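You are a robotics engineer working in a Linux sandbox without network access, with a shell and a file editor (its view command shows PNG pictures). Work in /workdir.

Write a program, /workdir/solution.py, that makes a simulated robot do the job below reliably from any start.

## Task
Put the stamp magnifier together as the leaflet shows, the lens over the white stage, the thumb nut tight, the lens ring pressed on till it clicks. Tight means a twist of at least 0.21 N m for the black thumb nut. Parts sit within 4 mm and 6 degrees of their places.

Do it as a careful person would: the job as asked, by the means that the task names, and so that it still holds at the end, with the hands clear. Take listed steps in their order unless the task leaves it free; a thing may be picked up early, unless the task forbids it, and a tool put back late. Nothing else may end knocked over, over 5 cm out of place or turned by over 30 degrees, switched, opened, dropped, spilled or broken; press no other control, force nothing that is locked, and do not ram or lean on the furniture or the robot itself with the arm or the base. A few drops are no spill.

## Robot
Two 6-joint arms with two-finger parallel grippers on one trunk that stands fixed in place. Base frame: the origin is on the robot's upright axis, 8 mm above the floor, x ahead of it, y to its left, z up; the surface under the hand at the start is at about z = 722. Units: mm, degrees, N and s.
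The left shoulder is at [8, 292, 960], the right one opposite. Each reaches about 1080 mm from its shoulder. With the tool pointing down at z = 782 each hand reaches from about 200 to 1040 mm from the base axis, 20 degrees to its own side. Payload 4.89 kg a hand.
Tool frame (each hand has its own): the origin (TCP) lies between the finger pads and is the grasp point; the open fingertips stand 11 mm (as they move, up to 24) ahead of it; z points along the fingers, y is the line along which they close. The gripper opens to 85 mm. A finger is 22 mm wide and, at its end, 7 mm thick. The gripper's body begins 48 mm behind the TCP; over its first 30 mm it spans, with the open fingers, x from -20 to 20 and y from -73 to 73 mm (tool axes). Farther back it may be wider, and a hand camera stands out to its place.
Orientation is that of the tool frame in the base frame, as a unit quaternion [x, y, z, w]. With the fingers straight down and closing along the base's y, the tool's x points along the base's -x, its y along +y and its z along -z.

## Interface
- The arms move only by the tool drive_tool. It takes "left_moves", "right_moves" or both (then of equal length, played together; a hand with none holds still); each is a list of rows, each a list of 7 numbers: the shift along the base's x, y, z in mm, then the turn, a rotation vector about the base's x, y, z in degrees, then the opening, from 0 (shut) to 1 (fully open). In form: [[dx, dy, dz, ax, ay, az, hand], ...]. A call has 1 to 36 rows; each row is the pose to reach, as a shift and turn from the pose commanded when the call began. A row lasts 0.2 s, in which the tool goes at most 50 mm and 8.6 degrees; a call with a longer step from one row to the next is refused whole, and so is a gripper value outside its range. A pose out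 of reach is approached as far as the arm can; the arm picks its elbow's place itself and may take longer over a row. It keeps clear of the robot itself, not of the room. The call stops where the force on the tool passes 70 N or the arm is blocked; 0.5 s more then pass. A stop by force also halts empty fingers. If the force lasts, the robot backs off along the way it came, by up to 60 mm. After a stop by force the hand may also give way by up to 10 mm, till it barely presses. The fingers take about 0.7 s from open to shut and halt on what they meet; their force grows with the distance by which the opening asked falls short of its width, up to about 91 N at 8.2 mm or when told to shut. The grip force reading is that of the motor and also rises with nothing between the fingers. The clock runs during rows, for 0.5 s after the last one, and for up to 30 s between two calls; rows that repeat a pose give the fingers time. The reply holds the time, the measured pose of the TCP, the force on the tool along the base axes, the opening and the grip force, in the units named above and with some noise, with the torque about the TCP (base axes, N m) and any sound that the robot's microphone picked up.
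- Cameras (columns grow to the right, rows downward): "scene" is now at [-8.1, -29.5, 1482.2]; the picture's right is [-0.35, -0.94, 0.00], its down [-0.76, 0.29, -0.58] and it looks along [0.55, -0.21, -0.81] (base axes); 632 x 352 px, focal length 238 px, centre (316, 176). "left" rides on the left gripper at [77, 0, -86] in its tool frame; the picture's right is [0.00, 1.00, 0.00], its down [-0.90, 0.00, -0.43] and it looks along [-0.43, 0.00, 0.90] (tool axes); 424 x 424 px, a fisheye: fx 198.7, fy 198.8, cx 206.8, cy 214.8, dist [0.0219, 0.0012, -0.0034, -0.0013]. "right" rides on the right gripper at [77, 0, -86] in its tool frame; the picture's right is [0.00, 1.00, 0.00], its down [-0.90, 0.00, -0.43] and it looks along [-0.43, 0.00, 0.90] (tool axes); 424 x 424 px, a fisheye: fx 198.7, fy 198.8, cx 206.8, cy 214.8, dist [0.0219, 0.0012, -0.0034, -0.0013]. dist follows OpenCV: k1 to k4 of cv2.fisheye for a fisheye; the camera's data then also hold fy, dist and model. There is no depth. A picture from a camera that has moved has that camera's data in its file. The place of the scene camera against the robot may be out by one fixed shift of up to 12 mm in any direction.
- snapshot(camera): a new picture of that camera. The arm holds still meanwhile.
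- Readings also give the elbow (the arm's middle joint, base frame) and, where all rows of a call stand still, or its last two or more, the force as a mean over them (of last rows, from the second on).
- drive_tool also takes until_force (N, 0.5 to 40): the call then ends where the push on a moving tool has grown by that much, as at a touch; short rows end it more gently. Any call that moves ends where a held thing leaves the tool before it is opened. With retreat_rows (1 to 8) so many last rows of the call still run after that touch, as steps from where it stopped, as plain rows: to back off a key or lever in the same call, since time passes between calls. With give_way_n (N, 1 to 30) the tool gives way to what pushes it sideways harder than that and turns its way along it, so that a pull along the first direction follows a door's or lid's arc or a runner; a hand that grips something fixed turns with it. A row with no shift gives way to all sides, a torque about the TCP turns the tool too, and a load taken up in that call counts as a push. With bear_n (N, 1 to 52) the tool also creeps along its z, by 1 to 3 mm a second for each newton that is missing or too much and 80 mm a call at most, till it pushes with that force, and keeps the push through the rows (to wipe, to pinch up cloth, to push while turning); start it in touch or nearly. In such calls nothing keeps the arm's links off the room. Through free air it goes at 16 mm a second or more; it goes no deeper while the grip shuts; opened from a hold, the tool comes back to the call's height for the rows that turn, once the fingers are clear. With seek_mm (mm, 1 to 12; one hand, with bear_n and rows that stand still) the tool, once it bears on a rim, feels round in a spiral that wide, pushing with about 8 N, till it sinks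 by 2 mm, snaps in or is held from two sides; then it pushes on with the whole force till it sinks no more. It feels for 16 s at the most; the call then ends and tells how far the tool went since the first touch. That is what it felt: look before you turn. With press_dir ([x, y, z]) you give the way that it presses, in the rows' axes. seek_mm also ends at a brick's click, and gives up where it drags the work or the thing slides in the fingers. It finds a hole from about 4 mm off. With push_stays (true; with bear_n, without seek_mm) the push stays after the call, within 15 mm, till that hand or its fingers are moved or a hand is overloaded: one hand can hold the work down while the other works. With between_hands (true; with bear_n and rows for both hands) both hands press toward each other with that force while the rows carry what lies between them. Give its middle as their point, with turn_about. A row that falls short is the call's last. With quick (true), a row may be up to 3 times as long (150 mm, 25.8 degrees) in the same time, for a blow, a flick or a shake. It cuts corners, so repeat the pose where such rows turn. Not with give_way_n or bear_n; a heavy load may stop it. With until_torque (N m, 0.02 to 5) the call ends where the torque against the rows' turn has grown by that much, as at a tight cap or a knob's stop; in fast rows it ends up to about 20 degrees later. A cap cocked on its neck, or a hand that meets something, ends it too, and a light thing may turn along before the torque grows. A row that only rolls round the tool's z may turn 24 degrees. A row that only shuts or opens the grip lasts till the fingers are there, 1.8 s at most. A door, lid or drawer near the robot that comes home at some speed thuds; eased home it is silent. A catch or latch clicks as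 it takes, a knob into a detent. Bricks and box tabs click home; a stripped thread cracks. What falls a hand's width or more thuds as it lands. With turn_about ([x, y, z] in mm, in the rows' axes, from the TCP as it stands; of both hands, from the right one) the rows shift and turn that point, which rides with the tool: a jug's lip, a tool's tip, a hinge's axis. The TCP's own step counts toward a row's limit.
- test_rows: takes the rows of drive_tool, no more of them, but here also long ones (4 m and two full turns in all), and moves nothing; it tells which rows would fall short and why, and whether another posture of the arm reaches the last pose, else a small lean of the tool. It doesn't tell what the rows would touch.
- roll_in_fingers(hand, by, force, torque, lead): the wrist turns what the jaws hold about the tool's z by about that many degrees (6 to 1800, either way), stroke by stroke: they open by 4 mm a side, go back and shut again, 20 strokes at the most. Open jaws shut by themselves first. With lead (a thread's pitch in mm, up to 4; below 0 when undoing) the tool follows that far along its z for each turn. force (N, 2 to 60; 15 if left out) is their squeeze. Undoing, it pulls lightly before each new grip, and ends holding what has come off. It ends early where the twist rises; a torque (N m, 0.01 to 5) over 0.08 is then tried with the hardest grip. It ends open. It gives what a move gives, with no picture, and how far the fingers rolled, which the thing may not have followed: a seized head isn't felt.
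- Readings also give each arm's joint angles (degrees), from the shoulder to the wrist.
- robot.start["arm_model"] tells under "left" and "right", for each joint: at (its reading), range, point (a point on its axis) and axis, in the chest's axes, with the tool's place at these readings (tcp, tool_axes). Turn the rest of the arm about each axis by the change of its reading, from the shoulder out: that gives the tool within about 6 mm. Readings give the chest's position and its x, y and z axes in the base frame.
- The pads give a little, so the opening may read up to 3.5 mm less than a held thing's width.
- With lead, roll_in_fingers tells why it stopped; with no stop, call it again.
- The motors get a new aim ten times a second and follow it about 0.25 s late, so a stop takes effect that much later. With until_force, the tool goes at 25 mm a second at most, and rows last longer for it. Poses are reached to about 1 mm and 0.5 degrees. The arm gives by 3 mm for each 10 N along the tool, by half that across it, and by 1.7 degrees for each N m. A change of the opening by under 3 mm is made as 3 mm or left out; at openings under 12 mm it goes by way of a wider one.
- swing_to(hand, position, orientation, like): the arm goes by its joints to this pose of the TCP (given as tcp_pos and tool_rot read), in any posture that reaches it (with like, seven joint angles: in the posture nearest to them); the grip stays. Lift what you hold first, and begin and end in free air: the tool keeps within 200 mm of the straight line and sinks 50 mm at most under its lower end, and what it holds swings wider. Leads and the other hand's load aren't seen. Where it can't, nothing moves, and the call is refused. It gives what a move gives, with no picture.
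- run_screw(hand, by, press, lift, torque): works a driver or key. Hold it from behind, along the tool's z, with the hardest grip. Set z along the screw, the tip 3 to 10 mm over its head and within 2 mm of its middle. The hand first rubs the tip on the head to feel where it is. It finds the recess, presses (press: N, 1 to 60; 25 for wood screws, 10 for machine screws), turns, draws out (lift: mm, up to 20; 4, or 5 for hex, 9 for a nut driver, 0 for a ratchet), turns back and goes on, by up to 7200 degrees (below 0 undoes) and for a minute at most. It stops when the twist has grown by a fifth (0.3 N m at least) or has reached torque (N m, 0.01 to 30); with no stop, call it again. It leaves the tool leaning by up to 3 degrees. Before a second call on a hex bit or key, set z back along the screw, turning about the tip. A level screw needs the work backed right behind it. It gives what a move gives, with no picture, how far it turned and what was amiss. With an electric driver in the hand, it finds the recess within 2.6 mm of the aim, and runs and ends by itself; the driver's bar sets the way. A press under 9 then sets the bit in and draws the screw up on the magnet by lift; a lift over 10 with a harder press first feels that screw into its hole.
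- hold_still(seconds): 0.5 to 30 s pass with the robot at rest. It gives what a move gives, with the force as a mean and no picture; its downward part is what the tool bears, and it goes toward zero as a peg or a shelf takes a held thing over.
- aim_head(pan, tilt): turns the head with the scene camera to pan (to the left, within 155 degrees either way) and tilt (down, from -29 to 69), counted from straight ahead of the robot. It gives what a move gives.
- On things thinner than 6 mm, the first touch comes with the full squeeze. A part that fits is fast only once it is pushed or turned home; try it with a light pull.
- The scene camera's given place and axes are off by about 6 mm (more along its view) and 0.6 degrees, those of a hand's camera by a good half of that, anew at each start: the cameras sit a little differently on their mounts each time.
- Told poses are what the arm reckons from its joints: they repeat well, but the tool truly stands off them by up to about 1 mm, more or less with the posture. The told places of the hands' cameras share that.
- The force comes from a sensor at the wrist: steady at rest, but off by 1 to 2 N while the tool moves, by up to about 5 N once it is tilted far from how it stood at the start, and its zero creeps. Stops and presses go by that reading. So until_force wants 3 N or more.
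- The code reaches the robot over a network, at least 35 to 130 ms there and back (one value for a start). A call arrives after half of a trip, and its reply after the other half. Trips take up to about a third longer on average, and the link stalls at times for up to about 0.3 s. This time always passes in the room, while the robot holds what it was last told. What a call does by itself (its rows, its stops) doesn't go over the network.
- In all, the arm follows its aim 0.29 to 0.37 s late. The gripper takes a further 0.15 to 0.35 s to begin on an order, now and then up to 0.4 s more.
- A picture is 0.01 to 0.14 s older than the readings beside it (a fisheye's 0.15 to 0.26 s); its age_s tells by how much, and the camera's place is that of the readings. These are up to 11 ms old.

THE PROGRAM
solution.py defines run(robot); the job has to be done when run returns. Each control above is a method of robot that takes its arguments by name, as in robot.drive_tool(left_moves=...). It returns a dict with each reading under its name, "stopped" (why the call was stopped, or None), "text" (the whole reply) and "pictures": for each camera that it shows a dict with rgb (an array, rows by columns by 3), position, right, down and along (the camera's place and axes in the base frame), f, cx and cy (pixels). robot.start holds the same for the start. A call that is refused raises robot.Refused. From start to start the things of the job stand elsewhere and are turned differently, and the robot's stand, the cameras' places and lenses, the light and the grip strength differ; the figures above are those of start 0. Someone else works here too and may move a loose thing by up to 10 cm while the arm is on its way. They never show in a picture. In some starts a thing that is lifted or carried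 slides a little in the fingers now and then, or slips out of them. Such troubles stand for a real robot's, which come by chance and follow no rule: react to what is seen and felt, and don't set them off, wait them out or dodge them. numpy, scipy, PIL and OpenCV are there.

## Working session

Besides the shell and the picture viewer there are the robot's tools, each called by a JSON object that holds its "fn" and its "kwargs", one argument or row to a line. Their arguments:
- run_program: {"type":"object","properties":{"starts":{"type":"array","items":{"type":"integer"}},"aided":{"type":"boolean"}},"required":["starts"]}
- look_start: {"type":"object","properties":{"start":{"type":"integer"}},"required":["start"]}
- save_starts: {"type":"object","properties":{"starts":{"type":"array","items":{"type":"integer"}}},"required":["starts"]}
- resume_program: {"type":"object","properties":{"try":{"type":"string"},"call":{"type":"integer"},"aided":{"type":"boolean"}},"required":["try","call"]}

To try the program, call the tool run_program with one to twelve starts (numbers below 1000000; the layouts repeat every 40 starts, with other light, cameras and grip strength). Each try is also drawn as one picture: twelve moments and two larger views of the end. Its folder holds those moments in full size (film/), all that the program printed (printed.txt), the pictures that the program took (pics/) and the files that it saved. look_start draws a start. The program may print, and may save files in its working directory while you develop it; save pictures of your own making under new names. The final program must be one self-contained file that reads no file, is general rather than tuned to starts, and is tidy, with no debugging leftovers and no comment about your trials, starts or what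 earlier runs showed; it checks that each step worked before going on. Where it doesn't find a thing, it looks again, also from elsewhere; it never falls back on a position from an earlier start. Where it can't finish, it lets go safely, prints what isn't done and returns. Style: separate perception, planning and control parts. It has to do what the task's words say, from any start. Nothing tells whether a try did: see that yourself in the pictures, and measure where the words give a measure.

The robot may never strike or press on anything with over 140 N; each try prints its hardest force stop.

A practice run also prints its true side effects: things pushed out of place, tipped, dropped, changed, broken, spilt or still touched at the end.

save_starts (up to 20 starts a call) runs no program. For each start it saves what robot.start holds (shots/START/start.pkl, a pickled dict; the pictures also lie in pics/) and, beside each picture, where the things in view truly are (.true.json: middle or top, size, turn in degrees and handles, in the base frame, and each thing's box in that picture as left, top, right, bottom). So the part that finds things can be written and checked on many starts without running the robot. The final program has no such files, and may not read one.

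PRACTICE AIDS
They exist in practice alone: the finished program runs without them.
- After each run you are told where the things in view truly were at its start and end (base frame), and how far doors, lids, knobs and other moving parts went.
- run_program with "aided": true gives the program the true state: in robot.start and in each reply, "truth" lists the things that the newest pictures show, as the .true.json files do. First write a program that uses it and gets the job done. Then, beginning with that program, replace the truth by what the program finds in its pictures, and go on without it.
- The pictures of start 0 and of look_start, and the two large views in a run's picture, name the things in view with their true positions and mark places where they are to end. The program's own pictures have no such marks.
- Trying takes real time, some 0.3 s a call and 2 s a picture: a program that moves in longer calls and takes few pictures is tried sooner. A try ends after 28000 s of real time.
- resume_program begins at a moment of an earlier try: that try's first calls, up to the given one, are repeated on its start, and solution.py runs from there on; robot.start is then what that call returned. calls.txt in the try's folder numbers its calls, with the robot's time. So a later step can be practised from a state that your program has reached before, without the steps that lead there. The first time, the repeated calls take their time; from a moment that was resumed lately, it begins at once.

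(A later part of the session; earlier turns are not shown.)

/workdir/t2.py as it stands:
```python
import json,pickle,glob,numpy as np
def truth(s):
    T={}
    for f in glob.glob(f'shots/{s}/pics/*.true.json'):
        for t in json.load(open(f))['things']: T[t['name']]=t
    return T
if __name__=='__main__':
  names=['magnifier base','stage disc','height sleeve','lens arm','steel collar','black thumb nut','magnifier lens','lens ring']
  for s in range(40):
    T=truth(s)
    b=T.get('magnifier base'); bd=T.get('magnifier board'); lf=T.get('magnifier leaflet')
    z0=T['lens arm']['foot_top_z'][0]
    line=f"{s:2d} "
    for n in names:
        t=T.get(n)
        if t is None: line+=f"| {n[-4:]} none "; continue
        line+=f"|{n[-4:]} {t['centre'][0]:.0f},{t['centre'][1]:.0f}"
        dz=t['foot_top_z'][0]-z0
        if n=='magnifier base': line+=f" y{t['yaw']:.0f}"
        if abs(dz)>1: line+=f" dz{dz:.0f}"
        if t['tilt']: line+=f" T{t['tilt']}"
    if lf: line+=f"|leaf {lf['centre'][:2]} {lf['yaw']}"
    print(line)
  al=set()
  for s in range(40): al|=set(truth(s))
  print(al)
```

```bash
cd /workdir; cat src/35_parts.py src/50_control.py
```

```text
# ---- The parts -----------------------------------------------------------------------------------

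WORK_AREA = Box(-260, 215, -460, 460, 0, 1)
LEANS = (12, 25, 40, 55, 72, 90)
FLAT = 5.0              # a part that leans less than this lies on a face or on its side
SURE, FAIR, LIKELY = 0.42, 0.31, 0.24       # scores of a sighting


@dataclass
class Sighting:
    """A part's pose, and how well the pictures bear it out (0 to 1)."""
    part: Part
    pose: np.ndarray
    score: float

    @property
    def centre(self):
        return self.part.centre(self.pose)

    def distance(self, points):
        return self.part.hull.distance(carry(inverse(self.pose), np.atleast_2d(points)))

    def at_home(self):
        """Whether the part is in its place, or as far over it as it stays till it is driven home."""
        offset = self.centre - self.part.centre(self.part.home)
        turned = tilt_of(self.pose) if self.part.round else length(rotation_vector(self.pose))
        return length(offset[:2]) < 3 and -3 < offset[2] < 3.5 + self.part.run and turned < 7

    def overlaps(self, other):
        return min(self.distance(other.centre)[0], other.distance(self.centre)[0],
                   self.distance(carry(other.pose, other.part.skin)).min() + 5) < 0


def best_of(sightings):
    return max(sightings, key=lambda sighting: sighting.score, default=None)


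def attitudes(part, upright):
    """A stack of the turns in which a part may lie."""
    if not part.round:
        return np.array([turn(z=yaw) @ turn(y=roll) for roll in ([0] if upright else [0, 180])
                         for yaw in range(0, 360, 6)])
    tilts = [0] if upright else [0, *LEANS]
    if not (upright or part.reversible):
        tilts += [180 - tilt for tilt in tilts[:-1]]
    step = 12 if part.height > 2 * part.radius else 20
    return np.array([turn(z=yaw) @ turn(y=tilt) for tilt in tilts for yaw in
                     np.linspace(0, 360, 1 + int(360 * np.sin(np.radians(tilt)) / step), False)])


def lies_flat(pose):
    return abs((tilt_of(pose) + 45) % 90 - 45) < FLAT


def levelled(kit, sighting):
    """The sighting set exactly upright on its ground, if it nearly is."""
    part, pose, centre = sighting.part, sighting.pose, sighting.centre
    if tilt_of(pose) < (FLAT if part.round else 2.5):
        centre[2] = kit.ground(centre) + part.height / 2
        if abs(centre[2] - sighting.centre[2]) < 2.5:
            pose = turn_onto(pose[:3, 2], UP) @ pose
            pose = shift(*centre - part.centre(pose)) @ pose
    return Sighting(part, pose, sighting.score)


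def finish_match(part, pose, views):
    """How well the colours at a pose suit the part's finish, from 0 to 1."""
    def tones(view):
        eye = (inverse(pose) @ view.pose)[:3, 3]
        from_above = eye[2] > part.height / 2
        face = grid([-1, 0, 1], [-1, 0, 1], [0]).reshape(-1, 3) * part.radius / 3
        found = []
        for points in (part.skin, face + part.height * from_above * UP):
            pixels = view.project(carry(pose, points))
            shown = view.shows(pixels) & ~part.hull.hides(points, eye)
            found.append(sample(view.tones, pixels)[shown if shown.any() else ~shown])
        return (np.percentile(found[0][:, 0], 20), *np.median(found[0][:, 1:], 0),
                np.median(found[1][:, 0]))

    darkest, redness, yellowness, face = np.mean([tones(view) for view in views], 0)
    grey = ramp(abs(redness), 0.35, 0.18) * ramp(yellowness, 0.45, 0.2)
    dark = grey * ramp(darkest, -0.25, -0.65)
    white_up = ramp(face, -0.35, 0) if tilt_of(pose) < 65 else 0.8
    return {"black": dark,
            "glass": dark * (1 - 0.7 * ramp(face, -0.2, 0.15)),
            "enamel": grey * ramp(darkest, -0.1, -0.5) * white_up,
            "steel": ramp(max(2 * abs(redness), yellowness), 0.6, 0.35) * ramp(darkest, 0.1, -0.2),
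            "brass": ramp(yellowness, 0.05, 0.2)}[part.finish]


def plausibility(kit, part, pose):
    """Less than 1 for a pose that is unusual, cuts into the bench or leans on nothing."""
    skin = carry(pose, part.skin)
    gaps = kit.bench.distance(skin)
    propped = gaps[skin[:, 2] > skin[:, 2].min() + 4].min() < 2.5
    if tilt_of(pose) < FLAT or part.finish == "black" and lies_flat(pose):
        usual = 1.0
    else:
        usual = 0.95 if propped else 0.85 if lies_flat(pose) else 0.75
    return usual * (0.5 + 0.5 * ramp(gaps.min(), -6, -2)) * ramp(part.centre(pose)[0], 260, 190)


def refine(kit, part, pose, views, spread, occluders=(), reaches=(3, 2, 1.5)):
    """Fit a part that is roughly known; spread is its doubt in shift and turn, six values."""
    pivot = shift(*part.centre(pose))
    local = inverse(pivot) @ pose

    def moved(values):
        return pivot @ shift(*values[:3]) @ turn(*values[3:]) @ local

    cameras = {view: inverse(view.pose) for view in views}
    values, share = fit_edges(part, views, lambda view, v: cameras[view] @ moved(v), spread,
                              reaches, [(kit.bench, np.eye(4)), *occluders])
    return Sighting(part, moved(values), share)


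def scan(kit, part, turns, place, radius, views):
    """For each turn, the resting pose near a place that the pictures agree with most, and how."""
    offsets = grid(*[np.arange(-radius, radius + 0.1, 1.5)] * 2, [0]).reshape(-1, 3)
    places = offsets[length(offsets) <= radius] + [place[0], place[1], 0]
    turns = turns @ shift(*-part.middle)
    skin = carry(turns, part.skin)
    drop = skin[..., 2].min(1)
    foot = (skin[..., 2] < drop[:, None] + 0.3)[..., None]
    contact = (skin * foot).sum(1) / foot.sum(1)
    centres = places + (kit.ground(places + contact[:, None]) - drop[:, None])[..., None] * UP
    poses = turns.copy()
    poses[:, :3, 3] += centres.mean(1)
    votes, totals = np.zeros(centres.shape[:2]), np.full(len(turns), 5.0)
    for view in views:
        in_camera = inverse(view.pose) @ poses
        points, pixels, normals, weights = view.trace(part, in_camera)
        x, y = np.moveaxis(normals, -1, 0)
        cues = [(view.edge_map, pixels, weights[..., None] * np.dstack([x * x - y * y, 2 * x * y, 0 * x]))]
        if part.finish == "black":
            eyes = inverse(in_camera)[:, :3, 3]
            outward = part.outward(*part.edges(eyes), eyes)
            cues += [(view.blackness[..., None], view.pixels(carry(in_camera, points - 2 * side * outward)),
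                      side * length(outward)[..., None] * (weights > 0)[..., None]) for side in (-1, 1)]
        moves = np.float32(view.project(centres) - view.project(centres.mean(1, keepdims=True)))
        for (image, spots, factors), index in itertools.product(cues, range(len(turns))):
            used = factors[index].any(1)
            if used.any():
                found = sample(image, np.float32(spots[index, used]) + moves[index, :, None])
                votes[index] += np.tensordot(found, np.float32(factors[index, used]))
        totals += weights.sum(1)
    best = votes.argmax(1)
    poses = np.array([shift(*centres[index, best[index]]) for index in range(len(turns))]) @ turns
    return poses, votes.max(1) / totals


def best_views(views, place, count=3):
    """The views that show a place best: from near and from above."""
    around = place + grid([-12, 12], [-12, 12], [5]).reshape(-1, 3)

    def worth(view):
        sight = view.pose[:3, 3] - place
        return view.shows(view.project(around)).mean() * sight[2] / length(sight) ** 2

    views = sorted(views, key=worth, reverse=True)[:count]
    return [view for view in views if worth(view) > 0.2 * worth(views[0])]


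def examine(kit, part, place, radius, views, upright=False, tries=3):
    """The pose near a place in which a part fits the views best."""
    poses, votes = scan(kit, part, attitudes(part, upright), place, radius, views)
    order = np.argsort(-votes)
    flats = {round(poses[index, 2, 2]): index for index in order[::-1]
             if lies_flat(poses[index]) and votes[index] > 0.6 * votes.max()}
    sightings = []
    for index in {*order[:tries], *flats.values()}:
        lean = 0.3 if lies_flat(poses[index]) else 8
        found = refine(kit, part, poses[index], views, [3, 3, 0.3, lean, lean, 8])
        found.score *= plausibility(kit, part, found.pose) * finish_match(part, found.pose, views)
        sightings.append(found)
    return best_of(sightings)


def examine_home(kit, part, views):
    """The pose in its place, or perched over that, in which a part fits the views best."""
    others = [(other, other.home) for other in kit.parts[:kit.parts.index(part)]]
    sightings = [refine(kit, part, shift(z=rise) @ part.home, views, [1.5, 1.5, 1.5, 4, 4, 4],
                        others) for rise in np.arange(0, part.entry + 3, 3)]
    top = part.skin[part.skin[:, 2] > part.height - 0.1] * [0.97, 0.97, 1]
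    for sighting in sightings:
        sighting.score *= 1 if sighting.at_home() else 0.8
        if part.finish == "enamel":
            sighting.score *= finish_match(part, sighting.pose, views)
        elif part.finish != "brass":    # the bare arm has edges like those of the collar and lens
            yellowness = [sample(view.tones, view.project(carry(sighting.pose, top)))[:, 2]
                          for view in views]
            sighting.score *= ramp(np.median(yellowness), 0.45, 0.25)
    return best_of(sightings)


def examine_hold(part, held, tool, view):
    """The pose in the tool frame of a held part, which may have slid down between the fingers."""
    pivot, camera = shift(z=18), inverse(view.pose) @ tool

    def fit(slide):
        def moved(values):
            return (pivot @ shift(*values[:3]) @ turn(y=values[3]) @ inverse(pivot)
                    @ shift(z=slide) @ held)

        values, share = fit_edges(part, [view], lambda _, values: camera @ moved(values),
                                  [0.8, 0.5, 3, 5], (5, 3, 2, 1.5))
        return Sighting(part, moved(values), share * (0.85 if slide else 1))

    return best_of(map(fit, np.arange(0, part.grip_depth, 3)))


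def find_spots(kit, views):
    """Places that are black or where edges of many directions gather, the likeliest first."""
    floor = grid(*[np.arange(low, high, 2) for low, high in zip(WORK_AREA.low, WORK_AREA.high)])
    floor = floor[:, :, 0] + (kit.ground(floor[:, :, 0])[..., None] + 10) * UP

    def gather(image, cells):
        disc = cv2.getStructuringElement(cv2.MORPH_ELLIPSE, (cells, cells))
        return cv2.filter2D(image, -1, np.float32(disc) / cells / 10)

    totals, weights = np.zeros((3, *floor.shape[:2])), 0.05
    for view in views:
        unknown = np.float32(view.clear)
        _, pixels, _, counts = view.trace(kit.bench, inverse(view.pose)[None])
        for x, y in np.rint(pixels[counts > 0]).astype(int):
            cv2.circle(unknown, (x, y), 3, 0, -1)
        strong = view.edge_map * (view.edge_map[..., 2] ** 3 * unknown)[..., None]
        pixels = view.project(floor)
        shown = view.shows(pixels)
        edges = sample(cv2.GaussianBlur(strong, (0, 0), 1), pixels)
        cues = [mean[..., 2] - length(mean[..., :2])
                for mean in (gather(edges, 15), gather(edges, 31))]
        cues.append(0.4 * gather(sample(view.blackness, pixels) * shown, 11))
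        weight = shown * unit(view.pose[:3, 3] - floor)[..., 2] ** 4
        totals, weights = totals + weight * cues, weights + weight
    peaks = []
    for cue in totals / weights:
        cue = cv2.GaussianBlur(cue, (0, 0), 2)
        top = (cue == cv2.dilate(cue, np.ones((13, 13)))) & (cue > 0.04)
        peaks += zip(cue[top], floor[top])
    spots = []
    for _, place in sorted(peaks, key=lambda peak: -peak[0]):
        if all(length(place - spot) > 7 for spot in spots):
            spots.append(place)
    return spots


def detect(kit, parts, views, known=(), spot_limit=36):
    """Sightings of the parts, the best first; no two of them, nor a known one, share a place."""
    spots = [(spot, best_views(views, spot)) for spot in find_spots(kit, views)]
    spots = [(spot, seen_in) for spot, seen_in in spots if len(seen_in) > 1][:spot_limit]
    found, kept = [], []
    for upright in (True, False):
        sure = [sighting for sighting in kept if sighting.score > SURE]
        wanted = [part for part in parts if all(part is not other.part for other in sure)]
        for spot, seen_in in spots:
            if all(other.distance(spot) > 5 for other in (*sure, *known)):
                found += [examine(kit, part, spot, max(12, part.height / 3), seen_in, upright, 2)
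                          for part in wanted]
        kept = []
        for sighting in sorted(found, key=lambda sighting: -sighting.score):
            if sighting.score > LIKELY / 2 and not any(map(sighting.overlaps, (*kept, *known))):
                kept.append(sighting)
    return kept
# ==================================================================================================
# Control
# ==================================================================================================

MAX_ROWS = 36
TOUCH = 5.0             # N at which a feeling move stops


class Hand:
    """One arm with its gripper and camera; poses are in the bench frame."""

    def __init__(self, robot, side, planner):
        self.robot, self.side, self.planner = robot, side, planner
        self.calibration = planner.calibrations[side]
        self.reply = robot.start
        self.asked = self.opening
        self.part = self.grasp = None       # what it holds, and how
        self.clicks = 0                     # heard while it moved

    def reading(self, name):
        return np.array(self.reply[f"{self.side}_{name}"], float)

    @property
    def opening(self):
        return float(self.reading("opening"))

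    @property
    def told_pose(self):
        pose = shift(*self.reading("tcp_pos"))
        pose[:3, :3] = Rotation.from_quat(self.reading("tool_rot")).as_matrix()
        return pose

    @property
    def pose(self):
        return inverse(self.calibration.bench) @ self.told_pose

    def look(self):
        picture = self.robot.snapshot(camera=self.side)["pictures"][self.side]
        return View(picture, self.calibration, self.told_pose, self.opening)

    def drive(self, steps, **options):
        """Send shifts and turns in the robot's base frame. Returns why it stopped, or None."""
        rows = [[*map(float, step), float(np.clip(self.asked / FULL_OPENING, 0, 1))]
                for step in steps]
        self.reply = self.robot.drive_tool(**{f"{self.side}_moves": rows}, **options)
        stopped = self.reply["stopped"]
        self.clicks += any(line.startswith("heard") and ("snap" in line or "click" in line)
                           for line in self.reply["text"].splitlines())
        if self.grasp and (self.opening < self.grasp.width - 4 or "left the tool" in str(stopped)):
            self.check_grip()
        return stopped

    def check_grip(self):
        """If the fingers close further, the part is gone: it is then expected on the ground below."""
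        self.reply = self.robot.hold_still(seconds=0.5)
        if self.opening < self.asked + 1.5:
            part, place = self.part, self.part.centre(self.pose @ self.grasp.held)
            self.part = self.grasp = None
            self.planner.things[part] = Sighting(
                part, shift(*place[:2], self.planner.kit.ground(place)), 0.0)
            raise Setback(f"the {part.name} slipped out of the fingers")

    def path(self, waypoints, pace):
        """A pose for each row along the waypoints, at most pace mm apart, with gentle ends."""
        poses = []
        for start, end in itertools.pairwise([self.pose, *waypoints]):
            fine = self.planner.glide(self.side, start, end, np.linspace(0, 1, 13))
            swing = 12 * max(length(rotation_vector(inverse(a) @ b))
                             for a, b in itertools.pairwise(fine))
            rows = max(length((end - start)[:3, 3]) / pace, swing / 8)
            if rows > 0.02 or end is waypoints[-1]:
                speeds = np.ones(int(rows) + 1)
                if pace > 10 and rows > 0.3:
                    speeds = np.r_[0.5, speeds[1:], 0.5]
                poses += self.planner.glide(self.side, start, end, speeds.cumsum() / speeds.sum())
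        return poses

    def follow(self, waypoints, pace, **options):
        """Move through the waypoints. Returns why it stopped early, or None."""
        poses = [self.calibration.bench @ pose for pose in self.path(waypoints, pace)]
        poses.append(poses[-1])
        origin = self.told_pose
        while poses:
            steps = []
            for pose in poses[:MAX_ROWS]:
                steps.append(np.r_[(pose - origin)[:3, 3], rotation_vector(pose @ inverse(origin))])
                if length(steps[-1][3:]) > 165:
                    break
            stopped = self.drive(steps, **options)
            origin, poses = poses[len(steps) - 1], poses[len(steps):]
            if stopped or length((self.told_pose - origin)[:3, 3]) > (25 if poses else 8):
                return stopped or "the arm fell short"
        return None

    def move(self, *waypoints, pace=45.0):
        """Move through free air."""
        stopped = self.follow(waypoints, pace)
        if stopped:
            raise Setback(f"the {self.side} hand didn't get where it should: {stopped}")

    def travel(self, goal):
        """Go to a pose, round whatever is in the way."""
        self.move(*self.planner.route(self.side, self.pose, goal, max(self.asked, self.opening),
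                                      self.part, self.grasp and self.grasp.held),
                  pace=35.0 if self.grasp else 45.0)

    def settle(self, goal):
        """Take out what is left of the way to a pose close by."""
        for _ in range(2):
            error = inverse(self.pose) @ goal
            if length(error[:3, 3] * [1, 1, 0.5]) > 0.5 or length(rotation_vector(error)) > 0.5:
                self.move(goal, pace=15.0)

    def feel(self, goal, pace=3.0, force=TOUCH):
        """Move straight toward a pose till something is touched. Returns whether it was."""
        return bool(self.follow([goal], pace, until_force=force))

    def rise(self, height):
        self.move(shift(z=height) @ self.pose, pace=15.0)

    def set_opening(self, opening):
        self.asked = min(opening, FULL_OPENING)
        self.drive(np.zeros((2, 6)))

    def close_on(self, part, grasp, squeeze):
        self.set_opening(grasp.width - squeeze)
        if not -3.5 < self.opening - grasp.width < 2.5 or self.reading("grip_force") < 5:
            found = self.opening
            self.set_opening(grasp.opening)
            raise Setback(f"the fingers closed to {found:.0f} mm, which is not the {part.name}")
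        self.part, self.grasp = part, grasp

    def let_go(self, spare=14.0):
        self.part = self.grasp = None
        self.set_opening(self.opening + spare)

    def bear(self):
        """Sink till the held part rests on something."""
        self.drive(np.zeros((2, 6)), bear_n=TOUCH + 1)

    def seek(self, radius):
        """Bear on a rim and feel round for the opening under the held part."""
        self.drive(np.zeros((2, 6)), bear_n=8, seek_mm=radius)

    def push(self, depth):
        """Command the tool down from where it was last told to be. Returns the force on it."""
        steps = int(abs(depth) / 4) + 1
        self.drive([[0, 0, -depth * min(1, (row + 1) / steps), 0, 0, 0] for row in range(steps + 2)])
        return self.reading("force")[2]

    def screw(self, angle, squeeze, torque, lead):
        """Turn what is between the fingers on its thread. Returns whether the torque was met."""
        self.part = self.grasp = None
        self.reply = self.robot.roll_in_fingers(hand=self.side, by=angle, force=squeeze,
                                                torque=torque, lead=lead)
        self.asked = self.opening
        return "torque asked for" in str(self.reply["stopped"])
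```

```bash
cd /workdir; cat src/40_planning.py; cat build.sh dev.sh; cat dev/hook.py
```

```text
# ==================================================================================================
# Planning
# ==================================================================================================

SIDES = {"left": 1, "right": -1}
SHOULDER = np.array([60.0, 420.0, 960.0])       # the left arm's first axis, in the base frame
WRIST_BEHIND_TCP, WRIST_LINK, WRIST_OFFSET, WRIST_RADIUS = 242.0, 100.0, 134.0, 52.0
ARM_SPAN = 200.0, 802.0                         # from the shoulder to the wrist, with ease
TRUNK_FRONT = 255.0                             # the wrist stays ahead of this
CROSS_LIMIT = 140.0                             # how far a hand may go into the other's half
ROLL_LIMIT, TILT_LIMIT = 165.0, 58.0
STAND_OFF = 25.0                                # from a grasp back to where its approach begins
SAG = 12.0                                      # how far a carried part may slide in the fingers


class Setback(Exception):
    """A step went wrong in such a way that it may be tried again."""


class Posture:
    """How an arm stands for a tool pose that is given in the robot's base frame."""

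    def __init__(self, side, tool):
        sign, approach = SIDES[side], tool[:3, 2]
        shoulder = SHOULDER * [1, sign, 1]
        wrist = tool[:3, 3] - WRIST_BEHIND_TCP * approach
        x, y, _ = wrist - shoulder
        heading = np.arctan2(y, x) + sign * np.arcsin(min(1, WRIST_OFFSET / np.hypot(x, y)))
        ahead = np.array([np.cos(heading), np.sin(heading), 0])
        across = np.cross(UP, ahead)
        link = unit(np.cross(approach, across))
        bend = wrist - WRIST_LINK * link
        forearm = bend + sign * WRIST_OFFSET * across
        self.heading = np.degrees(heading)
        self.roll = np.degrees(np.arctan2(np.cross(link, tool[:3, 0]) @ approach,
                                          -link @ tool[:3, 0]))
        self.joints = np.array([wrist, wrist - 15 * approach, (wrist + bend) / 2, bend,
                                (bend + forearm) / 2, forearm])
        self.reachable = (ARM_SPAN[0] < length(forearm - shoulder) < ARM_SPAN[1]
                          and self.joints[:, 0].min() > TRUNK_FRONT and abs(self.roll) < ROLL_LIMIT)


@functools.lru_cache(maxsize=None)
def hand_skin(opening):
    """Points on the fingers, the gripper's body and the camera, in the tool frame."""
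    x, _, z = CAMERA_ON_TOOL
    bulk = Tube(0, 45, -WRIST_BEHIND_TCP, -70), Box(35, x + 17, -18, 18, z - 20, z + 16)
    return np.vstack([box.skin(4 if box.high[2] > 5 else 9) for box in finger_boxes(opening)]
                     + [solid.skin(14) for solid in bulk])


def tool_pose(position, yaw=0.0):
    return shift(*position) @ turn(z=yaw) @ DOWN


def tool_tilt(tool):
    return angle_between(tool[:3, 2], -UP)


def shortfall(clearance, wanted):
    return max(0.0, wanted - clearance)


@dataclass
class Grasp:
    """How a hand takes a part."""
    side: str
    tool: np.ndarray    # the tool's pose when the fingers close
    held: np.ndarray    # the part's pose in the tool frame
    width: float        # of the part between the pads
    opening: float      # of the fingers on their way in
    cost: float = 0.0


class Planner:
    """Chooses poses and routes that the arms can reach and that keep clear of things."""

    # Things stand behind and beside the board, and a shelf hangs over its far edge.
    CLUTTER = Shape(Box(185, 900, -900, 900, -20, 25), Box(200, 900, -900, 900, -20, 115),
                    Box(230, 900, -900, 900, -20, 270), Box(175, 900, -900, 900, 510, 900),
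                    Box(-90, 900, 480, 900, -20, 170), Box(-90, 900, -900, -480, -20, 170))

    def __init__(self, kit, calibrations):
        self.kit, self.calibrations = kit, calibrations
        self.things = {}        # where each part is, as far as that is known

    @staticmethod
    def rest_pose(side):
        return tool_pose((-30, 400 * SIDES[side], 205))

    def posture(self, side, tool):
        return Posture(side, self.calibrations[side].bench @ tool)

    def reaches(self, side, tool, rise=0.0):
        """Whether an arm gets to a pose and so far over it, without crowding the other arm."""
        return (SIDES[side] * tool[1, 3] > -CROSS_LIMIT
                and all(self.posture(side, shift(z=z) @ tool).reachable for z in {0.0, rise}))

    def room(self, points, without=None):
        """The distance of each point to the table, the bench and the parts."""
        return np.min([points[:, 2] - self.kit.table_height, self.kit.bench.distance(points),
                       *[thing.distance(points) for part, thing in self.things.items()
                         if part is not without]], 0)

    def clearances(self, side, tool, opening, without=None):
        """How far the hand and the wrist are from known things, and how far from the clutter."""
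        skin = carry(tool, hand_skin(round(opening)))
        joints = carry(inverse(self.calibrations[side].bench), self.posture(side, tool).joints)
        points = np.vstack([skin, joints])
        radii = np.r_[np.zeros(len(skin)), np.full(len(joints), WRIST_RADIUS)]
        x, y, z = self.rest_pose(side)[:3, 3]
        other_hand = Tube(0, 120, z - 30, 900, x, -y).distance(points)
        return ((np.minimum(self.room(points, without), other_hand) - radii).min(),
                (self.CLUTTER.distance(points) - radii).min())

    def side_cost(self, side, place):
        """Each hand prefers its own half of the board."""
        return max(0.0, 20 - SIDES[side] * place[1]) / 30

    def glide(self, side, start, end, shares):
        """Poses between two tool poses; the wrist rolls the way that avoids its stop."""
        ends = []
        for tool in (start, end):
            lean = turn_onto(-UP, tool[:3, 2])
            posture = self.posture(side, tool)
            about = posture.heading + posture.roll
            yaw = about + wrap(rotation_vector(inverse(lean) @ tool @ DOWN)[2] - about)
            ends.append(np.r_[tool[:3, 3], rotation_vector(lean), yaw])
        blends = [ends[0] + share * (ends[1] - ends[0]) for share in shares]
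        return [shift(*b[:3]) @ turn(*b[3:6]) @ turn(z=b[6]) @ DOWN for b in blends]

    def route(self, side, start, goal, opening, part=None, held=None):
        """Waypoints to a goal: up as far as needed, across and down."""
        def clearance(tool):
            known, clutter = self.clearances(side, tool, opening, part)
            if part:
                known = min(known, self.room(carry(tool @ held, part.skin), part).min() - SAG)
            return min(known, clutter + 15)

        wanted = min(15, clearance(start), clearance(goal)) - 1
        far = length((goal - start)[:2, 3]) > 70
        best = -np.inf, None
        for height in np.arange(105 if far else min(start[2, 3], goal[2, 3], 200), 211, 15):
            ends = [shift(z=max(0, height - tool[2, 3])) @ tool for tool in (start, goal)]
            least = min(map(clearance, self.glide(side, *ends, np.linspace(0, 1, 25))))
            if least > best[0] + 1:
                best = least, [*ends, goal]
            if least >= wanted:
                break
        return best[1]

    def viewpoints(self, place, height, tools, choice=0):
        """A hand and two poses from which its camera sees a place from different sides.

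        Choice 0 gives the handiest pair, higher ones give others.
        """
        plans = []
        for side, tool in tools.items():
            heading = self.posture(side, tool_pose(place)).heading
            options = {}
            for yaw in range(-135, 136, 45):
                for rise, lean in itertools.product(range(0, 121, 20), (0, 12, 24, 36)):
                    pose = (shift(*place) @ turn(z=heading) @ turn(y=-lean) @ turn(z=-heading)
                            @ tool_pose((0, 0, height + rise), yaw))
                    if self.reaches(side, pose, 30):
                        known, clutter = self.clearances(side, pose, FULL_OPENING)
                        if known > 14 and clutter > 0:
                            options[yaw] = pose, rise / 20 + lean / 12
                            break
            now = rotation_vector(tool @ DOWN)[2]
            for first, second in itertools.permutations(options, 2):
                if abs(first - second) == 90:
                    cost = (options[first][1] + options[second][1] + self.side_cost(side, place)
                            + abs(first - now) / 200 + abs(second) / 150)
                    plans.append((cost, side, [options[first][0], options[second][0]]))
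        if not plans:
            raise Setback("no camera can be brought over that place")
        return sorted(plans, key=lambda plan: plan[0])[2 * choice % min(len(plans), 7)][1:]

    def probing_pose(self, opening):
        """A tool pose with the fingertips on the near side of the base plate."""
        plate = self.kit.plate
        return tool_pose((plate.low[0] + PAD_HALF_WIDTH, 0, plate.high[2] + fingertip(opening)))

    def fitting_pose(self, side, part, held, opening):
        """The tool pose that puts a held part in its place, or None if there is none."""
        options = []
        for yaw in range(0, 360, 15) if part.round else [0]:
            tool = part.home @ turn(z=yaw) @ inverse(held)
            if self.reaches(side, tool, part.entry + 25):
                skin = carry(tool, hand_skin(round(opening)))
                clearance = self.room(skin[skin[:, 2] > skin[:, 2].min() + 4], part).min()
                roll = abs(self.posture(side, tool).roll)
                aside = abs(rotation_vector(tool @ DOWN)[2] + 45)
                options.append((shortfall(clearance, 4) + aside / 300
                                + max(0, roll - (30 if part is self.kit.nut else 120)) / 30, tool))
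        return min(options, key=lambda option: option[0])[1] if options else None

    def pressing_pose(self, side, opening):
        """A tool pose with both fingertips on the lens ring, or None if there is none."""
        ring = self.kit.ring
        tools = (ring.home @ tool_pose((0, 0, ring.height + fingertip(opening)), yaw)
                 for yaw in (-90, -60, -30, 0))
        return next((tool for tool in tools if self.reaches(side, tool, 10)), None)

    def judge(self, side, sighting, tool, width):
        """A grasp with its cost, or None if the hand can't get there."""
        before = tool @ shift(z=-STAND_OFF)
        if not (self.reaches(side, tool, 40) and self.reaches(side, before)):
            return None
        for spare in (16, 11, 6):
            opening = min(width + spare, FULL_OPENING)
            known, clutter = self.clearances(side, tool, opening, sighting.part)
            if known > 0.9 and clutter > -15:
                wider = self.clearances(side, shift(z=3) @ tool, opening, sighting.part)[0]
                if self.clearances(side, before, opening, sighting.part)[0] > 1:
                    cost = ((16 - spare) / 3 + shortfall(wider, 4) + shortfall(clutter, 15) / 4
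                            + self.side_cost(side, tool[:3, 3]))
                    return Grasp(side, tool, inverse(tool) @ sighting.pose, width, opening, cost)
        return None

    def upright_grips(self, part):
        """The width and the tool poses, in the part's frame, with which it can be fitted."""
        if part.round:
            width, y, yaws = 2 * part.body.radius, 0, range(0, 360, 15)
        else:
            width, y, yaws = 2 * part.body.high[0], part.body.high[1] - 18, (-90, 90)
        return width, [tool_pose((0, y, part.cover + fingertip(width)), yaw) for yaw in yaws]

    def fitting_hands(self, part):
        width, grips = self.upright_grips(part)
        return [side for side in SIDES
                if self.fitting_pose(side, part, inverse(grips[0]), width) is not None]

    def direct_grasp(self, sighting, tools):
        """The best grasp from which a part can go straight to its place, or None."""
        part, grasps = sighting.part, []
        if tilt_of(sighting.pose) > FLAT:
            return None
        width, grips = self.upright_grips(part)
        for side, grip in itertools.product(tools, grips):
            grasp = self.judge(side, sighting, sighting.pose @ grip, width)
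            if grasp:
                grasp.cost += abs(self.posture(side, grasp.tool).roll
                                  - self.posture(side, tools[side]).roll) / 200
                grasps.append(grasp)
        return next((grasp for grasp in sorted(grasps, key=lambda grasp: grasp.cost) if
                     self.fitting_pose(grasp.side, part, grasp.held, width) is not None), None)

    def pinches(self, sighting):
        """Ways to pinch a part as it lies: the point between the pads, their line, the width."""
        part, pose, body = sighting.part, sighting.pose, sighting.part.body
        if not part.round:
            point = carry(pose, np.array([[0, body.high[1] - 18, body.high[2] / 2]]))[0]
            return [(point, pose[:3, axis], (body.high - body.low)[axis]) for axis in (0, 2)]
        inset = min(14, (body.top - body.bottom) / 2)
        points = carry(pose, np.outer(np.unique(np.linspace(body.bottom + inset, body.top - inset, 4).round(1)), UP))
        axis = pose[:3, 2]
        if abs(axis[2]) > np.cos(np.radians(FLAT)):
            lines = [(pose @ turn(z=yaw))[:3, 0] for yaw in range(0, 180, 20)]
        else:
            lines = [turn(*axis * roll)[:3, :3] @ unit(np.cross(axis, UP)) for roll in (0, -25, 25)]
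        pinches = [(point, line, 2 * body.radius) for point in points for line in lines]
        if abs(axis[2]) < 0.5:
            pinches.append((sighting.centre, axis, part.height))
        return pinches

    def landings(self, sighting, closing):
        """Attitudes in which a pinched part may be put down, with the cost of what is left then."""
        part, axis = sighting.part, sighting.pose[:3, 2]
        targets = [(0, UP), (0 if part.reversible else 70, -UP)]
        if part.round:
            level = unit(np.cross(closing, UP) if abs(closing @ axis) < 0.9 else axis * [1, 1, 0])
            targets += [(35, level), (35, -level)]
        return [(cost, turn_onto(axis, target)) for cost, target in targets]

    def regrasps(self, sighting):
        """Grips of a part as it lies, each with the attitude that it can be put down in."""
        part, options = sighting.part, []
        skin = carry(sighting.pose, part.skin)
        # The pinched point may lie so far behind the fingertips, and so far off the pads' middle.
        depth, off = grid([2, 3, 4, 5, 7, 9, 12], np.arange(-8, 9)).reshape(-1, 2).T
        weakness = 24 / np.minimum(depth, PAD_HALF_WIDTH - abs(off))
        for (point, line, width), flip in itertools.product(self.pinches(sighting), (1, -1)):
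            closing = flip * line
            approach = unit(closing * closing[2] - UP)
            frame = shift(*point)
            frame[:3, :3] = np.c_[np.cross(closing, approach), closing, approach]
            hand = hand_skin(round(width))
            tips = np.vstack([box.skin(8) for box in finger_boxes(width) if box.high[2] > 8])
            moves = np.c_[off, 0 * off, depth - fingertip(width)]
            landings = self.landings(sighting, closing)
            for tool in (frame @ turn(y=pitch) for pitch in range(-56, 57, 7)):
                blocked = self.kit.over_ground(carry(tool, tips + moves[:, None])).min(1) < 1.2
                for left_to_do, righting in landings:
                    after = righting @ tool
                    tilts = tool_tilt(tool), tool_tilt(after)
                    overhang = carry(righting, skin)[:, 2].min() - carry(after, hand)[:, 2].min()
                    drop = np.maximum(0, 1 + overhang - moves @ after[2, :3])
                    costs = np.where(blocked | (drop > 4), np.inf, weakness + 2 * drop)
                    if max(tilts) < TILT_LIMIT and np.isfinite(costs.min()):
                        cost = left_to_do + costs.min() + sum(tilts) / 30 + 10 * abs(closing[2])
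                        options.append((cost, tool @ shift(*moves[costs.argmin()]), width,
                                        righting @ sighting.pose))
        return sorted(options, key=lambda option: option[0])

    def free_places(self, near, without=None, needed=45):
        """Flat places with room round them, each with a cost, the best first."""
        places = grid(np.arange(-170, 121, 30), np.arange(-240, 241, 30), [0]).reshape(-1, 3)
        places[:, 2] = self.kit.ground(places)
        ring = Tube(0, needed, 0, 1).circle(needed, 0, 20)[:, :3]
        flat = np.all(self.kit.ground(places[:, None] + ring) == places[:, 2:], 1)
        raised = places * [1, 1, 0] + 8 * UP
        room = np.min([solid.distance(raised) for solid in self.kit.bench.solids[1:]]
                      + [thing.distance(raised) for part, thing in self.things.items()
                         if part is not without], 0)
        costs = (length(places - near) / 150 + np.maximum(0, 90 - room) / 15
                 + 2.5 * (places[:, 2] < 0) + np.maximum(0, places[:, 0] - 40) / 40)
        return [(costs[index], places[index]) for index in np.argsort(costs)
                if flat[index] and room[index] > needed]

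    def set_down(self, part, grasp, attitude, limit=np.inf):
        """The best tool pose for putting a held part down in this attitude, with its cost."""
        skin = carry(attitude, part.skin)
        centred = shift(*-skin[:, :2].mean(0), -skin[:, 2].min()) @ attitude
        upright = tilt_of(attitude) < FLAT or part.reversible and tilt_of(attitude) > 180 - FLAT
        hands = self.fitting_hands(part) if upright else [grasp.side]
        roll = self.posture(grasp.side, grasp.tool).roll
        best = min(limit, 20), None
        for place_cost, place in self.free_places(grasp.tool[:3, 3], part, 45 if part.round else 62):
            if place_cost + 1 > best[0]:
                break
            if not any(self.reaches(side, tool_pose(place + [15, 0, 40]), 70) for side in hands):
                continue
            for yaw in range(0, 360, 30):
                pose = shift(*place) @ turn(z=yaw) @ centred
                tool = pose @ inverse(grasp.held)
                lowest = carry(tool, hand_skin(round(grasp.width)))[:, 2].min()
                poses = [shift(z=max(0, place[2] + 1 - lowest)) @ tool]
                if abs(pose[2, 2]) < 0.5:       # it will be taken again from the side of its top
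                    bearing = np.degrees(np.arctan2(pose[1, 2], pose[0, 2]))
                    poses.append(shift(*place) @ turn(z=bearing) @ turn(y=52) @ tool_pose((-12, 0, 28)))
                if not all(self.reaches(grasp.side, each, 40) for each in poses):
                    continue
                cost = place_cost + abs(self.posture(grasp.side, tool).roll - roll) / 120
                for each in poses if cost < best[0] else []:
                    known, clutter = self.clearances(grasp.side, shift(z=10) @ each, grasp.width + 16, part)
                    touching = self.clearances(grasp.side, each, grasp.width + 16, part)[0] < 0
                    cost += shortfall(known, 10) + shortfall(clutter, 20) / 2 + (np.inf if touching else 0)
                if cost < best[0]:
                    best = cost, poses[0]
        return best

    def restaging(self, sighting):
        """A grasp and a tool pose for putting a part down where it can be taken better."""
        best = np.inf, None, None
        for cost, tool, width, attitude in self.regrasps(sighting):
            if cost + 2.5 > best[0]:
                break
            if sighting.distance(carry(tool, hand_skin(round(width + 6)))).min() < 1:
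                continue
            for grasp in filter(None, (self.judge(side, sighting, tool, width) for side in SIDES)):
                limit = best[0] - cost - grasp.cost
                extra, landing = self.set_down(sighting.part, grasp, attitude, limit - 0.5)
                if landing is not None:
                    best = cost + grasp.cost + extra, grasp, landing
        if best[1] is None:
            raise Setback(f"no grasp reaches the {sighting.part.name} where it lies")
        return best[1:]
#!/bin/sh
cd /workdir
python - <<'P'
import glob
open('dev/sol.py','w').write('\n\n'.join(open(f).read().rstrip('\n')+'\n' for f in sorted(glob.glob('src/*.py'))))
P
#!/bin/sh
cd /workdir; ./build.sh; cat dev/sol.py dev/hook.py > solution.py; (cd /tmp && python /workdir/solution.py)


# ---------------- dev hook (never in the final file)
import builtins,pickle,time,traceback,copy
np.set_printoptions(precision=1,suppress=True,linewidth=200)
_LOG=open('log.txt','w'); _S=dict(t=0,n=0,truth={},job=None,snaps=0); _REC=[]
def log(*a): builtins.print(f"#{_S['n']} {_S['t']:.0f}s",*a,file=_LOG,flush=True)
def print(*a): builtins.print(*a); log('!!',*a)
def _take(r):
    if 'time' in r: _S['t']=r['time']
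    t=r.get('truth')
    _S['fresh']=new={x['name']:x for x in (t if isinstance(t,list) else t['things'])} if t else {}
    _S['truth'].update(new)
class _Spy:
    def __init__(s,r): s.r=r; s.start=r.start; s.Refused=r.Refused; _take(r.start)
    def __getattr__(s,k):
        def f(**kw):
            r=getattr(s.r,k)(**kw); _S['n']+=1; _S['snaps']+=k=='snapshot'; _take(r)
            side='left' if 'left_moves' in kw or kw.get('hand')=='left' else 'right'
            ex=[l for l in r['text'].split('\n') if not l.startswith(('time','left_','right_','chest','head pan','left joints','right joints','hardest','stops so','truth','pictures','stopped'))]
            if k!='snapshot' and (ex or r['stopped'] and 'as much as was asked' not in r['stopped']): log('   >>',k,side,r['stopped'],ex,r[side+'_force'],r[side+'_opening'])
            return r
        return f
def _vs(f,cal):
    t=_S['truth'].get(f.part.name); s=f'{f.part.name[-6:]} {f.centre} t{tilt_of(f.pose):.0f} sc {f.score:.2f}'
    if t:
        c=carry(cal.bench@f.pose,np.array([[0,-29.5*_S['job'].kit.scale*(not f.part.round),f.part.height/2]]))[0]; s+=f" err {c-t['centre']} T{t['tilt']}"
    return s
def _wrap(o,name,after):
    g=getattr(o,name) if o else globals()[name]
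    def f(*a,**k):
        t=time.process_time(); r=g(*a,**k); _S['dt']=time.process_time()-t; after(r,*a,**k); return r
    setattr(o,name,f) if o else globals().__setitem__(name,f)
def _rec(kind,views,**k):
    J=_S['job']; _REC.append(dict(kind=kind,views=[(v.idx,v.op,copy.deepcopy((v.calibration.bench,v.calibration.mount))) for v in views],scale=J.kit.scale,fitted=len(J.fitted),truth=dict(_S['truth']),n=_S['n'],**k)); pickle.dump(_REC,open('rec.pkl','wb'))
def _look(v,h): v.idx=_S['snaps']-1; v.op=h.opening; _S['view']=v
_wrap(Hand,'look',_look)
_wrap(None,'calibrate',lambda r,c,v,*a,**k:log('cal',np.round(r,3).tolist(),c.bench[:3,3],round(rotation_vector(c.bench)[2],2),c.mount[:3,3]))
def _det(r,kit,parts,views,*a,**k):
    log('detect',len(views),round(_S['dt'])); _rec('detect',views)
    for f in r: log('   ',_vs(f,views[0].calibration))
_wrap(None,'detect',_det)
def _touch(r,J,h,v):
    b=_S['truth'].get('magnifier base'); log('touch',h.side,h.calibration.bench[:3,3],h.calibration.mount[:3,3],b and (b['centre'],b['foot_top_z']))
_wrap(Job,'touch_base',_touch)
_wrap(Job,'look_at',lambda r,*a:_S.update(views=r))
def _insp(r,J,g,*a):
    c=J.active.calibration; log('inspect',J.active.side,_vs(r,c) if r else 'NONE at '+_vs(g,c)); _rec('inspect',_S['views'],part=g.part.name,guess=g.pose,pose=r and r.pose)
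_wrap(Job,'inspect',_insp)
_wrap(None,'bench_drift',lambda r,*a:_S.update(drift=f'drift {r[0][:2,3]} {rotation_vector(r[0])[2]:.1f} {r[1]:.2f}'))
def _home(r,K,p,V):
    log('home',_vs(r,V[0].calibration).replace(str(r.centre),str(r.centre-p.centre(p.home))),r.at_home(),_S['drift']); _rec('home',V,part=p.name,pose=r.pose)
_wrap(None,'examine_home',_home)
_wrap(Planner,'restaging',lambda r,P,f:log('restage',r[0].side,round(r[0].cost,1),r[0].tool[:3,2],f.part.centre(r[0].held),'->',r[1][:3,2],r[1][:3,3],round(_S['dt'])))
_wrap(Hand,'close_on',lambda r,h,p,g,s:log('closed',round(g.width,1),h.opening,h.reading('grip_force'),(inverse(g.tool)@h.pose)[:3,3],round(g.cost,1)))
def _pos(tag):
    def f(r,h,*a,**k):
        if h.grasp: log(tag,r,(inverse(h.part.home)@h.pose@h.grasp.held)[:3,3],h.reading('force'))
        elif r: log(tag,r,h.pose[:3,3],h.reading('force'),h.reading('wrist_torque')*100,h.opening)
    return f
for _n in ('feel','bear','seek','push','screw'): _wrap(Hand,_n,_pos(_n))
def _ref(r,kit,part,pose,views,*a,**k):
    who=traceback.extract_stack()[-3].name
    if who=='pick': log(who,_vs(r,views[0].calibration),'moved',r.centre-part.centre(pose)); _rec(who,views,part=part.name,guess=pose,pose=r.pose)
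_wrap(None,'refine',_ref)
def _hold(r,p,held,tool,v):
    r=r.pose,r.score
    f=Sighting(p,tool@held,r[1]); log('hold',_vs(f,v.calibration).replace(str(f.centre),''),'seen',p.centre(r[0])-p.centre(held),round(rotation_vector(r[0]@inverse(held))[1],1)); _rec('hold',[v],part=p.name,guess=f.pose,tool=tool)
_wrap(None,'examine_hold',_hold)
_CMD={}; _ERR=open('err.txt','w')
def _drive(r,h,steps,**k):
    c=_CMD.get(h.side)
    if c is None or r or k.get('bear_n'): _CMD[h.side]=h.told_pose[:3,3]
    else: _CMD[h.side]=c=c+np.array(steps[-1][:3]); builtins.print(_S['n'],SIDES[h.side],len(steps),*np.round(steps[-1],2),*(h.told_pose[:3,3]-c).round(2),file=_ERR,flush=True)
    t=h.grasp and _S['truth'].get(h.part.name)
    if t and h.part.name in _S.get('fresh',()):
        q=carry(inverse(h.told_pose),np.array([t['centre']]))[0]
        if _S.get('g') is h.grasp and (length(q-_S['q'])>1.6 or tool_tilt(h.grasp.tool)<2 and abs(t['tilt']-_S['tl'])>2.5): log('SLID',h.part.name[-6:],q-_S['q'],t['tilt'],h.opening); _S['g']=None
        if _S.get('g') is not h.grasp: _S.update(g=h.grasp,q=q,tl=t['tilt'])
_wrap(Hand,'drive',_drive)
def run(robot):
    _S['job']=J=Job(_Spy(robot))
    try: J.run()
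    except Exception: log(traceback.format_exc())
    log('cpu',round(time.process_time()))
```

```bash
cd /workdir; ls runs | tail -12; ls runs/016_start10 runs/016_start10/film; cat dev/d.py; cat L; grep -n "arm" runs/016_start10/log.txt | tail -12
```

```text
015_start1
015_start33
015_start8
016_start10
016_start11
016_start22
016_start23
016_start29
016_start3
016_start37
016_start4
x015_start11
runs/016_start10:
calls.txt
err.txt
film
film.png
log.txt
pics
printed.txt
rec.pkl
solution.py

runs/016_start10/film:
00_0s.png
01_20s.png
02_63s.png
03_98s.png
04_151s.png
05_197s.png
06_274s.png
07_346s.png
08_478s.png
09_590s.png
10_879s.png
11_967s.png
import sys,glob,json,pickle,time,numpy as np,cv2
sys.path[:0]=['/workdir','/workdir/dev']
from PIL import Image
from sol import *
import sol
from t2 import truth
np.set_printoptions(precision=2,suppress=True,linewidth=170)
CAM=np.eye(4); CAM[:3,:3]=Rotation.from_matrix(np.array([[0,1,0],[-.9025,0,-.4306],[-.4306,0,.9025]]).T).as_matrix(); CAM[:3,3]=77,0,-86
def loadpic(f):
    c=json.load(open(f[:-3]+'json')); c['rgb']=np.array(Image.open(f).convert('RGB')); c['file']=f; return c
def load(f,cal,opening=85):
    c=loadpic(f)
    if 'scene' in f: return View(c,cal)
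    T=shift(*c['position']); T[:3,:3]=Rotation.from_matrix(np.array([c['right'],c['down'],c['along']]).T).as_matrix()
    return View(c,cal,T@inverse(CAM),opening)
def true_bench(T):
    b=T['magnifier base']; return shift(*b['centre'][:2],b['foot_top_z'][0])@turn(z=b['yaw']+90)
def err(A,B):
    D=inverse(B)@A; return np.r_[D[:3,3],rotation_vector(D)]
def draw(v,items,size=424,box=None,pad=10,mask=False):
    P=[]
    for shape,pose in items:
        _,px,n,ok=(i[0] for i in v.trace(shape,(inverse(v.pose)@pose)[None]))
        ok=ok>0
        if ok.any(): d,w=v.match(px[ok],n[ok],1.5); P+=list(zip(px[ok],d,w))
    if box is None or not P: lo=np.zeros(2);h=424
    elif box=='fit': px=np.array([p[0] for p in P]); h=(px.max(0)-px.min(0)).max()+2*pad; lo=(px.max(0)+px.min(0)-h)/2
    else: lo=np.array(box[:2],float); h=box[2]
    k=size/h; M=np.array([[k,0,-lo[0]*k],[0,k,-lo[1]*k]]); rgb=((v.rgb/255.)**.7*255).astype(np.uint8)
    if mask: rgb[v.clear==0,2]=160
    im=cv2.warpAffine(rgb,M,(size,size),flags=cv2.INTER_CUBIC)
    for p,dd,ww in P:
        q=(p-lo)*k; cv2.circle(im,(int(round(q[0])),int(round(q[1]))),1 if k>1.5 else 0,(0,255,0) if ww>.3 and abs(dd)<.8 else (255,0,0),-1)
    return im
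def label(im,t): cv2.putText(im,t,(2,11),cv2.FONT_HERSHEY_SIMPLEX,.4,(255,255,0),1); return im
def sheet(ims,cols,out='pics/a.png'):
    while len(ims)%cols: ims.append(ims[0]*0)
    Image.fromarray(np.vstack([np.hstack(ims[i:i+cols]) for i in range(0,len(ims),cols)])).save(out)
def pin(cal,z):
    d=z-cal.bench[2,3]; cal.bench=shift(z=d)@cal.bench; cal.mount=inverse(CAM)@shift(z=-d)@CAM@cal.mount
def ds008(s):
    C=pickle.load(open('dev/cal.pkl','rb')); T=truth(s); f=sorted(glob.glob(f'runs/008_start{s}/pics/*.png'))[3:]; V={}
    for side in ('left','right'):
        cal,sc=C[s,side]; pin(cal,true_bench(T)[2,3]); V[side]=[load(x,cal) for x in f if side in x]
    P=[eval(l[l.index('{'):]) for l in open(f'runs/008_start{s}/printed.txt') if l.startswith('PIC')]
    return T,Kit(sc),V,cal.bench,list(zip(V['left'][5:]+V['right'][5:],P))
def tcentre(K,f): return carry(f.pose,np.array([[0,-29.5*K.scale*(f.part.name=='lens arm'),f.part.height/2]]))[0]
def recs(run,kinds=None):
    R=pickle.load(open(f'{run}/rec.pkl','rb')); F=sorted(glob.glob(f'{run}/pics/*.png'),key=lambda f:int(f.split('/')[-1].split('_')[0]))[3:]
    for r in R:
        if kinds and r['kind'] not in kinds: continue
        r['K']=Kit(r['scale']); r['run']=run
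        r['V']=lambda r=r:[load(F[i],Calibration(*c),op) for i,op,c in r['views']]
        r['P']={p.name:p for p in r['K'].parts}.get(r.get('part')); r['bench']=r['views'][0][2][0]
        yield r
def surveys(pats,maxk=2):
    """(tag, kit, views, truth-in-bench) of whole-area surveys, with the touched calibration."""
    for pat in pats:
        for run in sorted(glob.glob('runs/'+pat)):
            if '008_' in run:
                T,K,V,B,CL=ds008(int(run.split('start')[1])); yield run[5:],K,0,(lambda V=V:V['left'][:5]+V['right'][:5]),{n:(carry(inverse(B),np.array([t['centre']]))[0],t.get('tilt')) for n,t in T.items() if 'centre' in t}; continue
            R=[r for r in recs(run,['detect']) if len(r['views'])>6][:maxk]
            for k,r in enumerate(R):
                z=r['truth']['magnifier base']['foot_top_z'][0]-.5
                def V(r=r,z=z):
                    V=r['V']()
                    for v in V: pin(v.calibration,z)
                    return V
                B=r['bench'].copy(); B[2,3]=z
                yield f'{run[5:]}:{k}',r['K'],r['fitted'],V,{n:(carry(inverse(B),np.array([t['centre']]))[0],t.get('tilt')) for n,t in r['truth'].items() if 'centre' in t}
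#!/bin/sh
cut -c1-160 runs/$1/log.txt | grep -v -E '^#[0-9]* [0-9]*s     |cal |detect|pick |touch |drive_tool.*since' | sed -E 's/ [0-9]+s / /; s/  +/ /g; s/\[ /[/g'
46:#117 238s home ns arm [ 0.2 -0.4 32.1] t2 sc 0.07 err [-103.3 -135.9  104. ] T0 False drift [ 0.  -0.3] -0.0 0.67
49:#121 248s     ns arm [135.7  79.9   9.6] t0 sc 0.54 err [-0.3  0.1 -0.2] T0
54:#125 263s inspect left ns arm [136.9  79.7   9.8] t0 sc 0.66 err [0.6 0.  0.1] T0
55:#127 266s pick ns arm [136.4  78.7   9.8] t0 sc 0.64 err [ 0.6 -0.9  0.1] T0 moved [-0.4 -0.9  0. ]
58:#133 275s !! Setback: the lens arm slipped out of the fingers
59:#137 284s home ns arm [1.7 0.2 6.6] t3 sc 0.06 err [-103.5 -137.    80.1] T0 False drift [-0.1  0.3] 0.0 0.68
62:#141 292s     ns arm [136.4  81.5   9.8] t0 sc 0.61 err [-0.6 -0.1  0.1] T0
67:#145 313s inspect left ns arm [136.9  81.4   9.8] t0 sc 0.64 err [-0.3 -0.1  0.1] T0
68:#147 316s pick ns arm [137.   80.5   9.9] t0 sc 0.63 err [ 0.2 -0.9  0.2] T0 moved [ 0.1 -0.9  0.1]
70:#152 328s SLID ns arm [-0.7  0.3  4.6] 10 21.6
71:#154 329s hold ns arm  t0 sc 0.37 err [-0.6  0.8  5.1] T10 seen [2.  0.5 0.1] -0.5
74:#163 346s home ns arm [ 0.  -1.   1.4] t7 sc 0.46 err [ 0.6 -0.6  0.3] T12 True drift [ 0.1 -0.3] 0.1 0.59
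```

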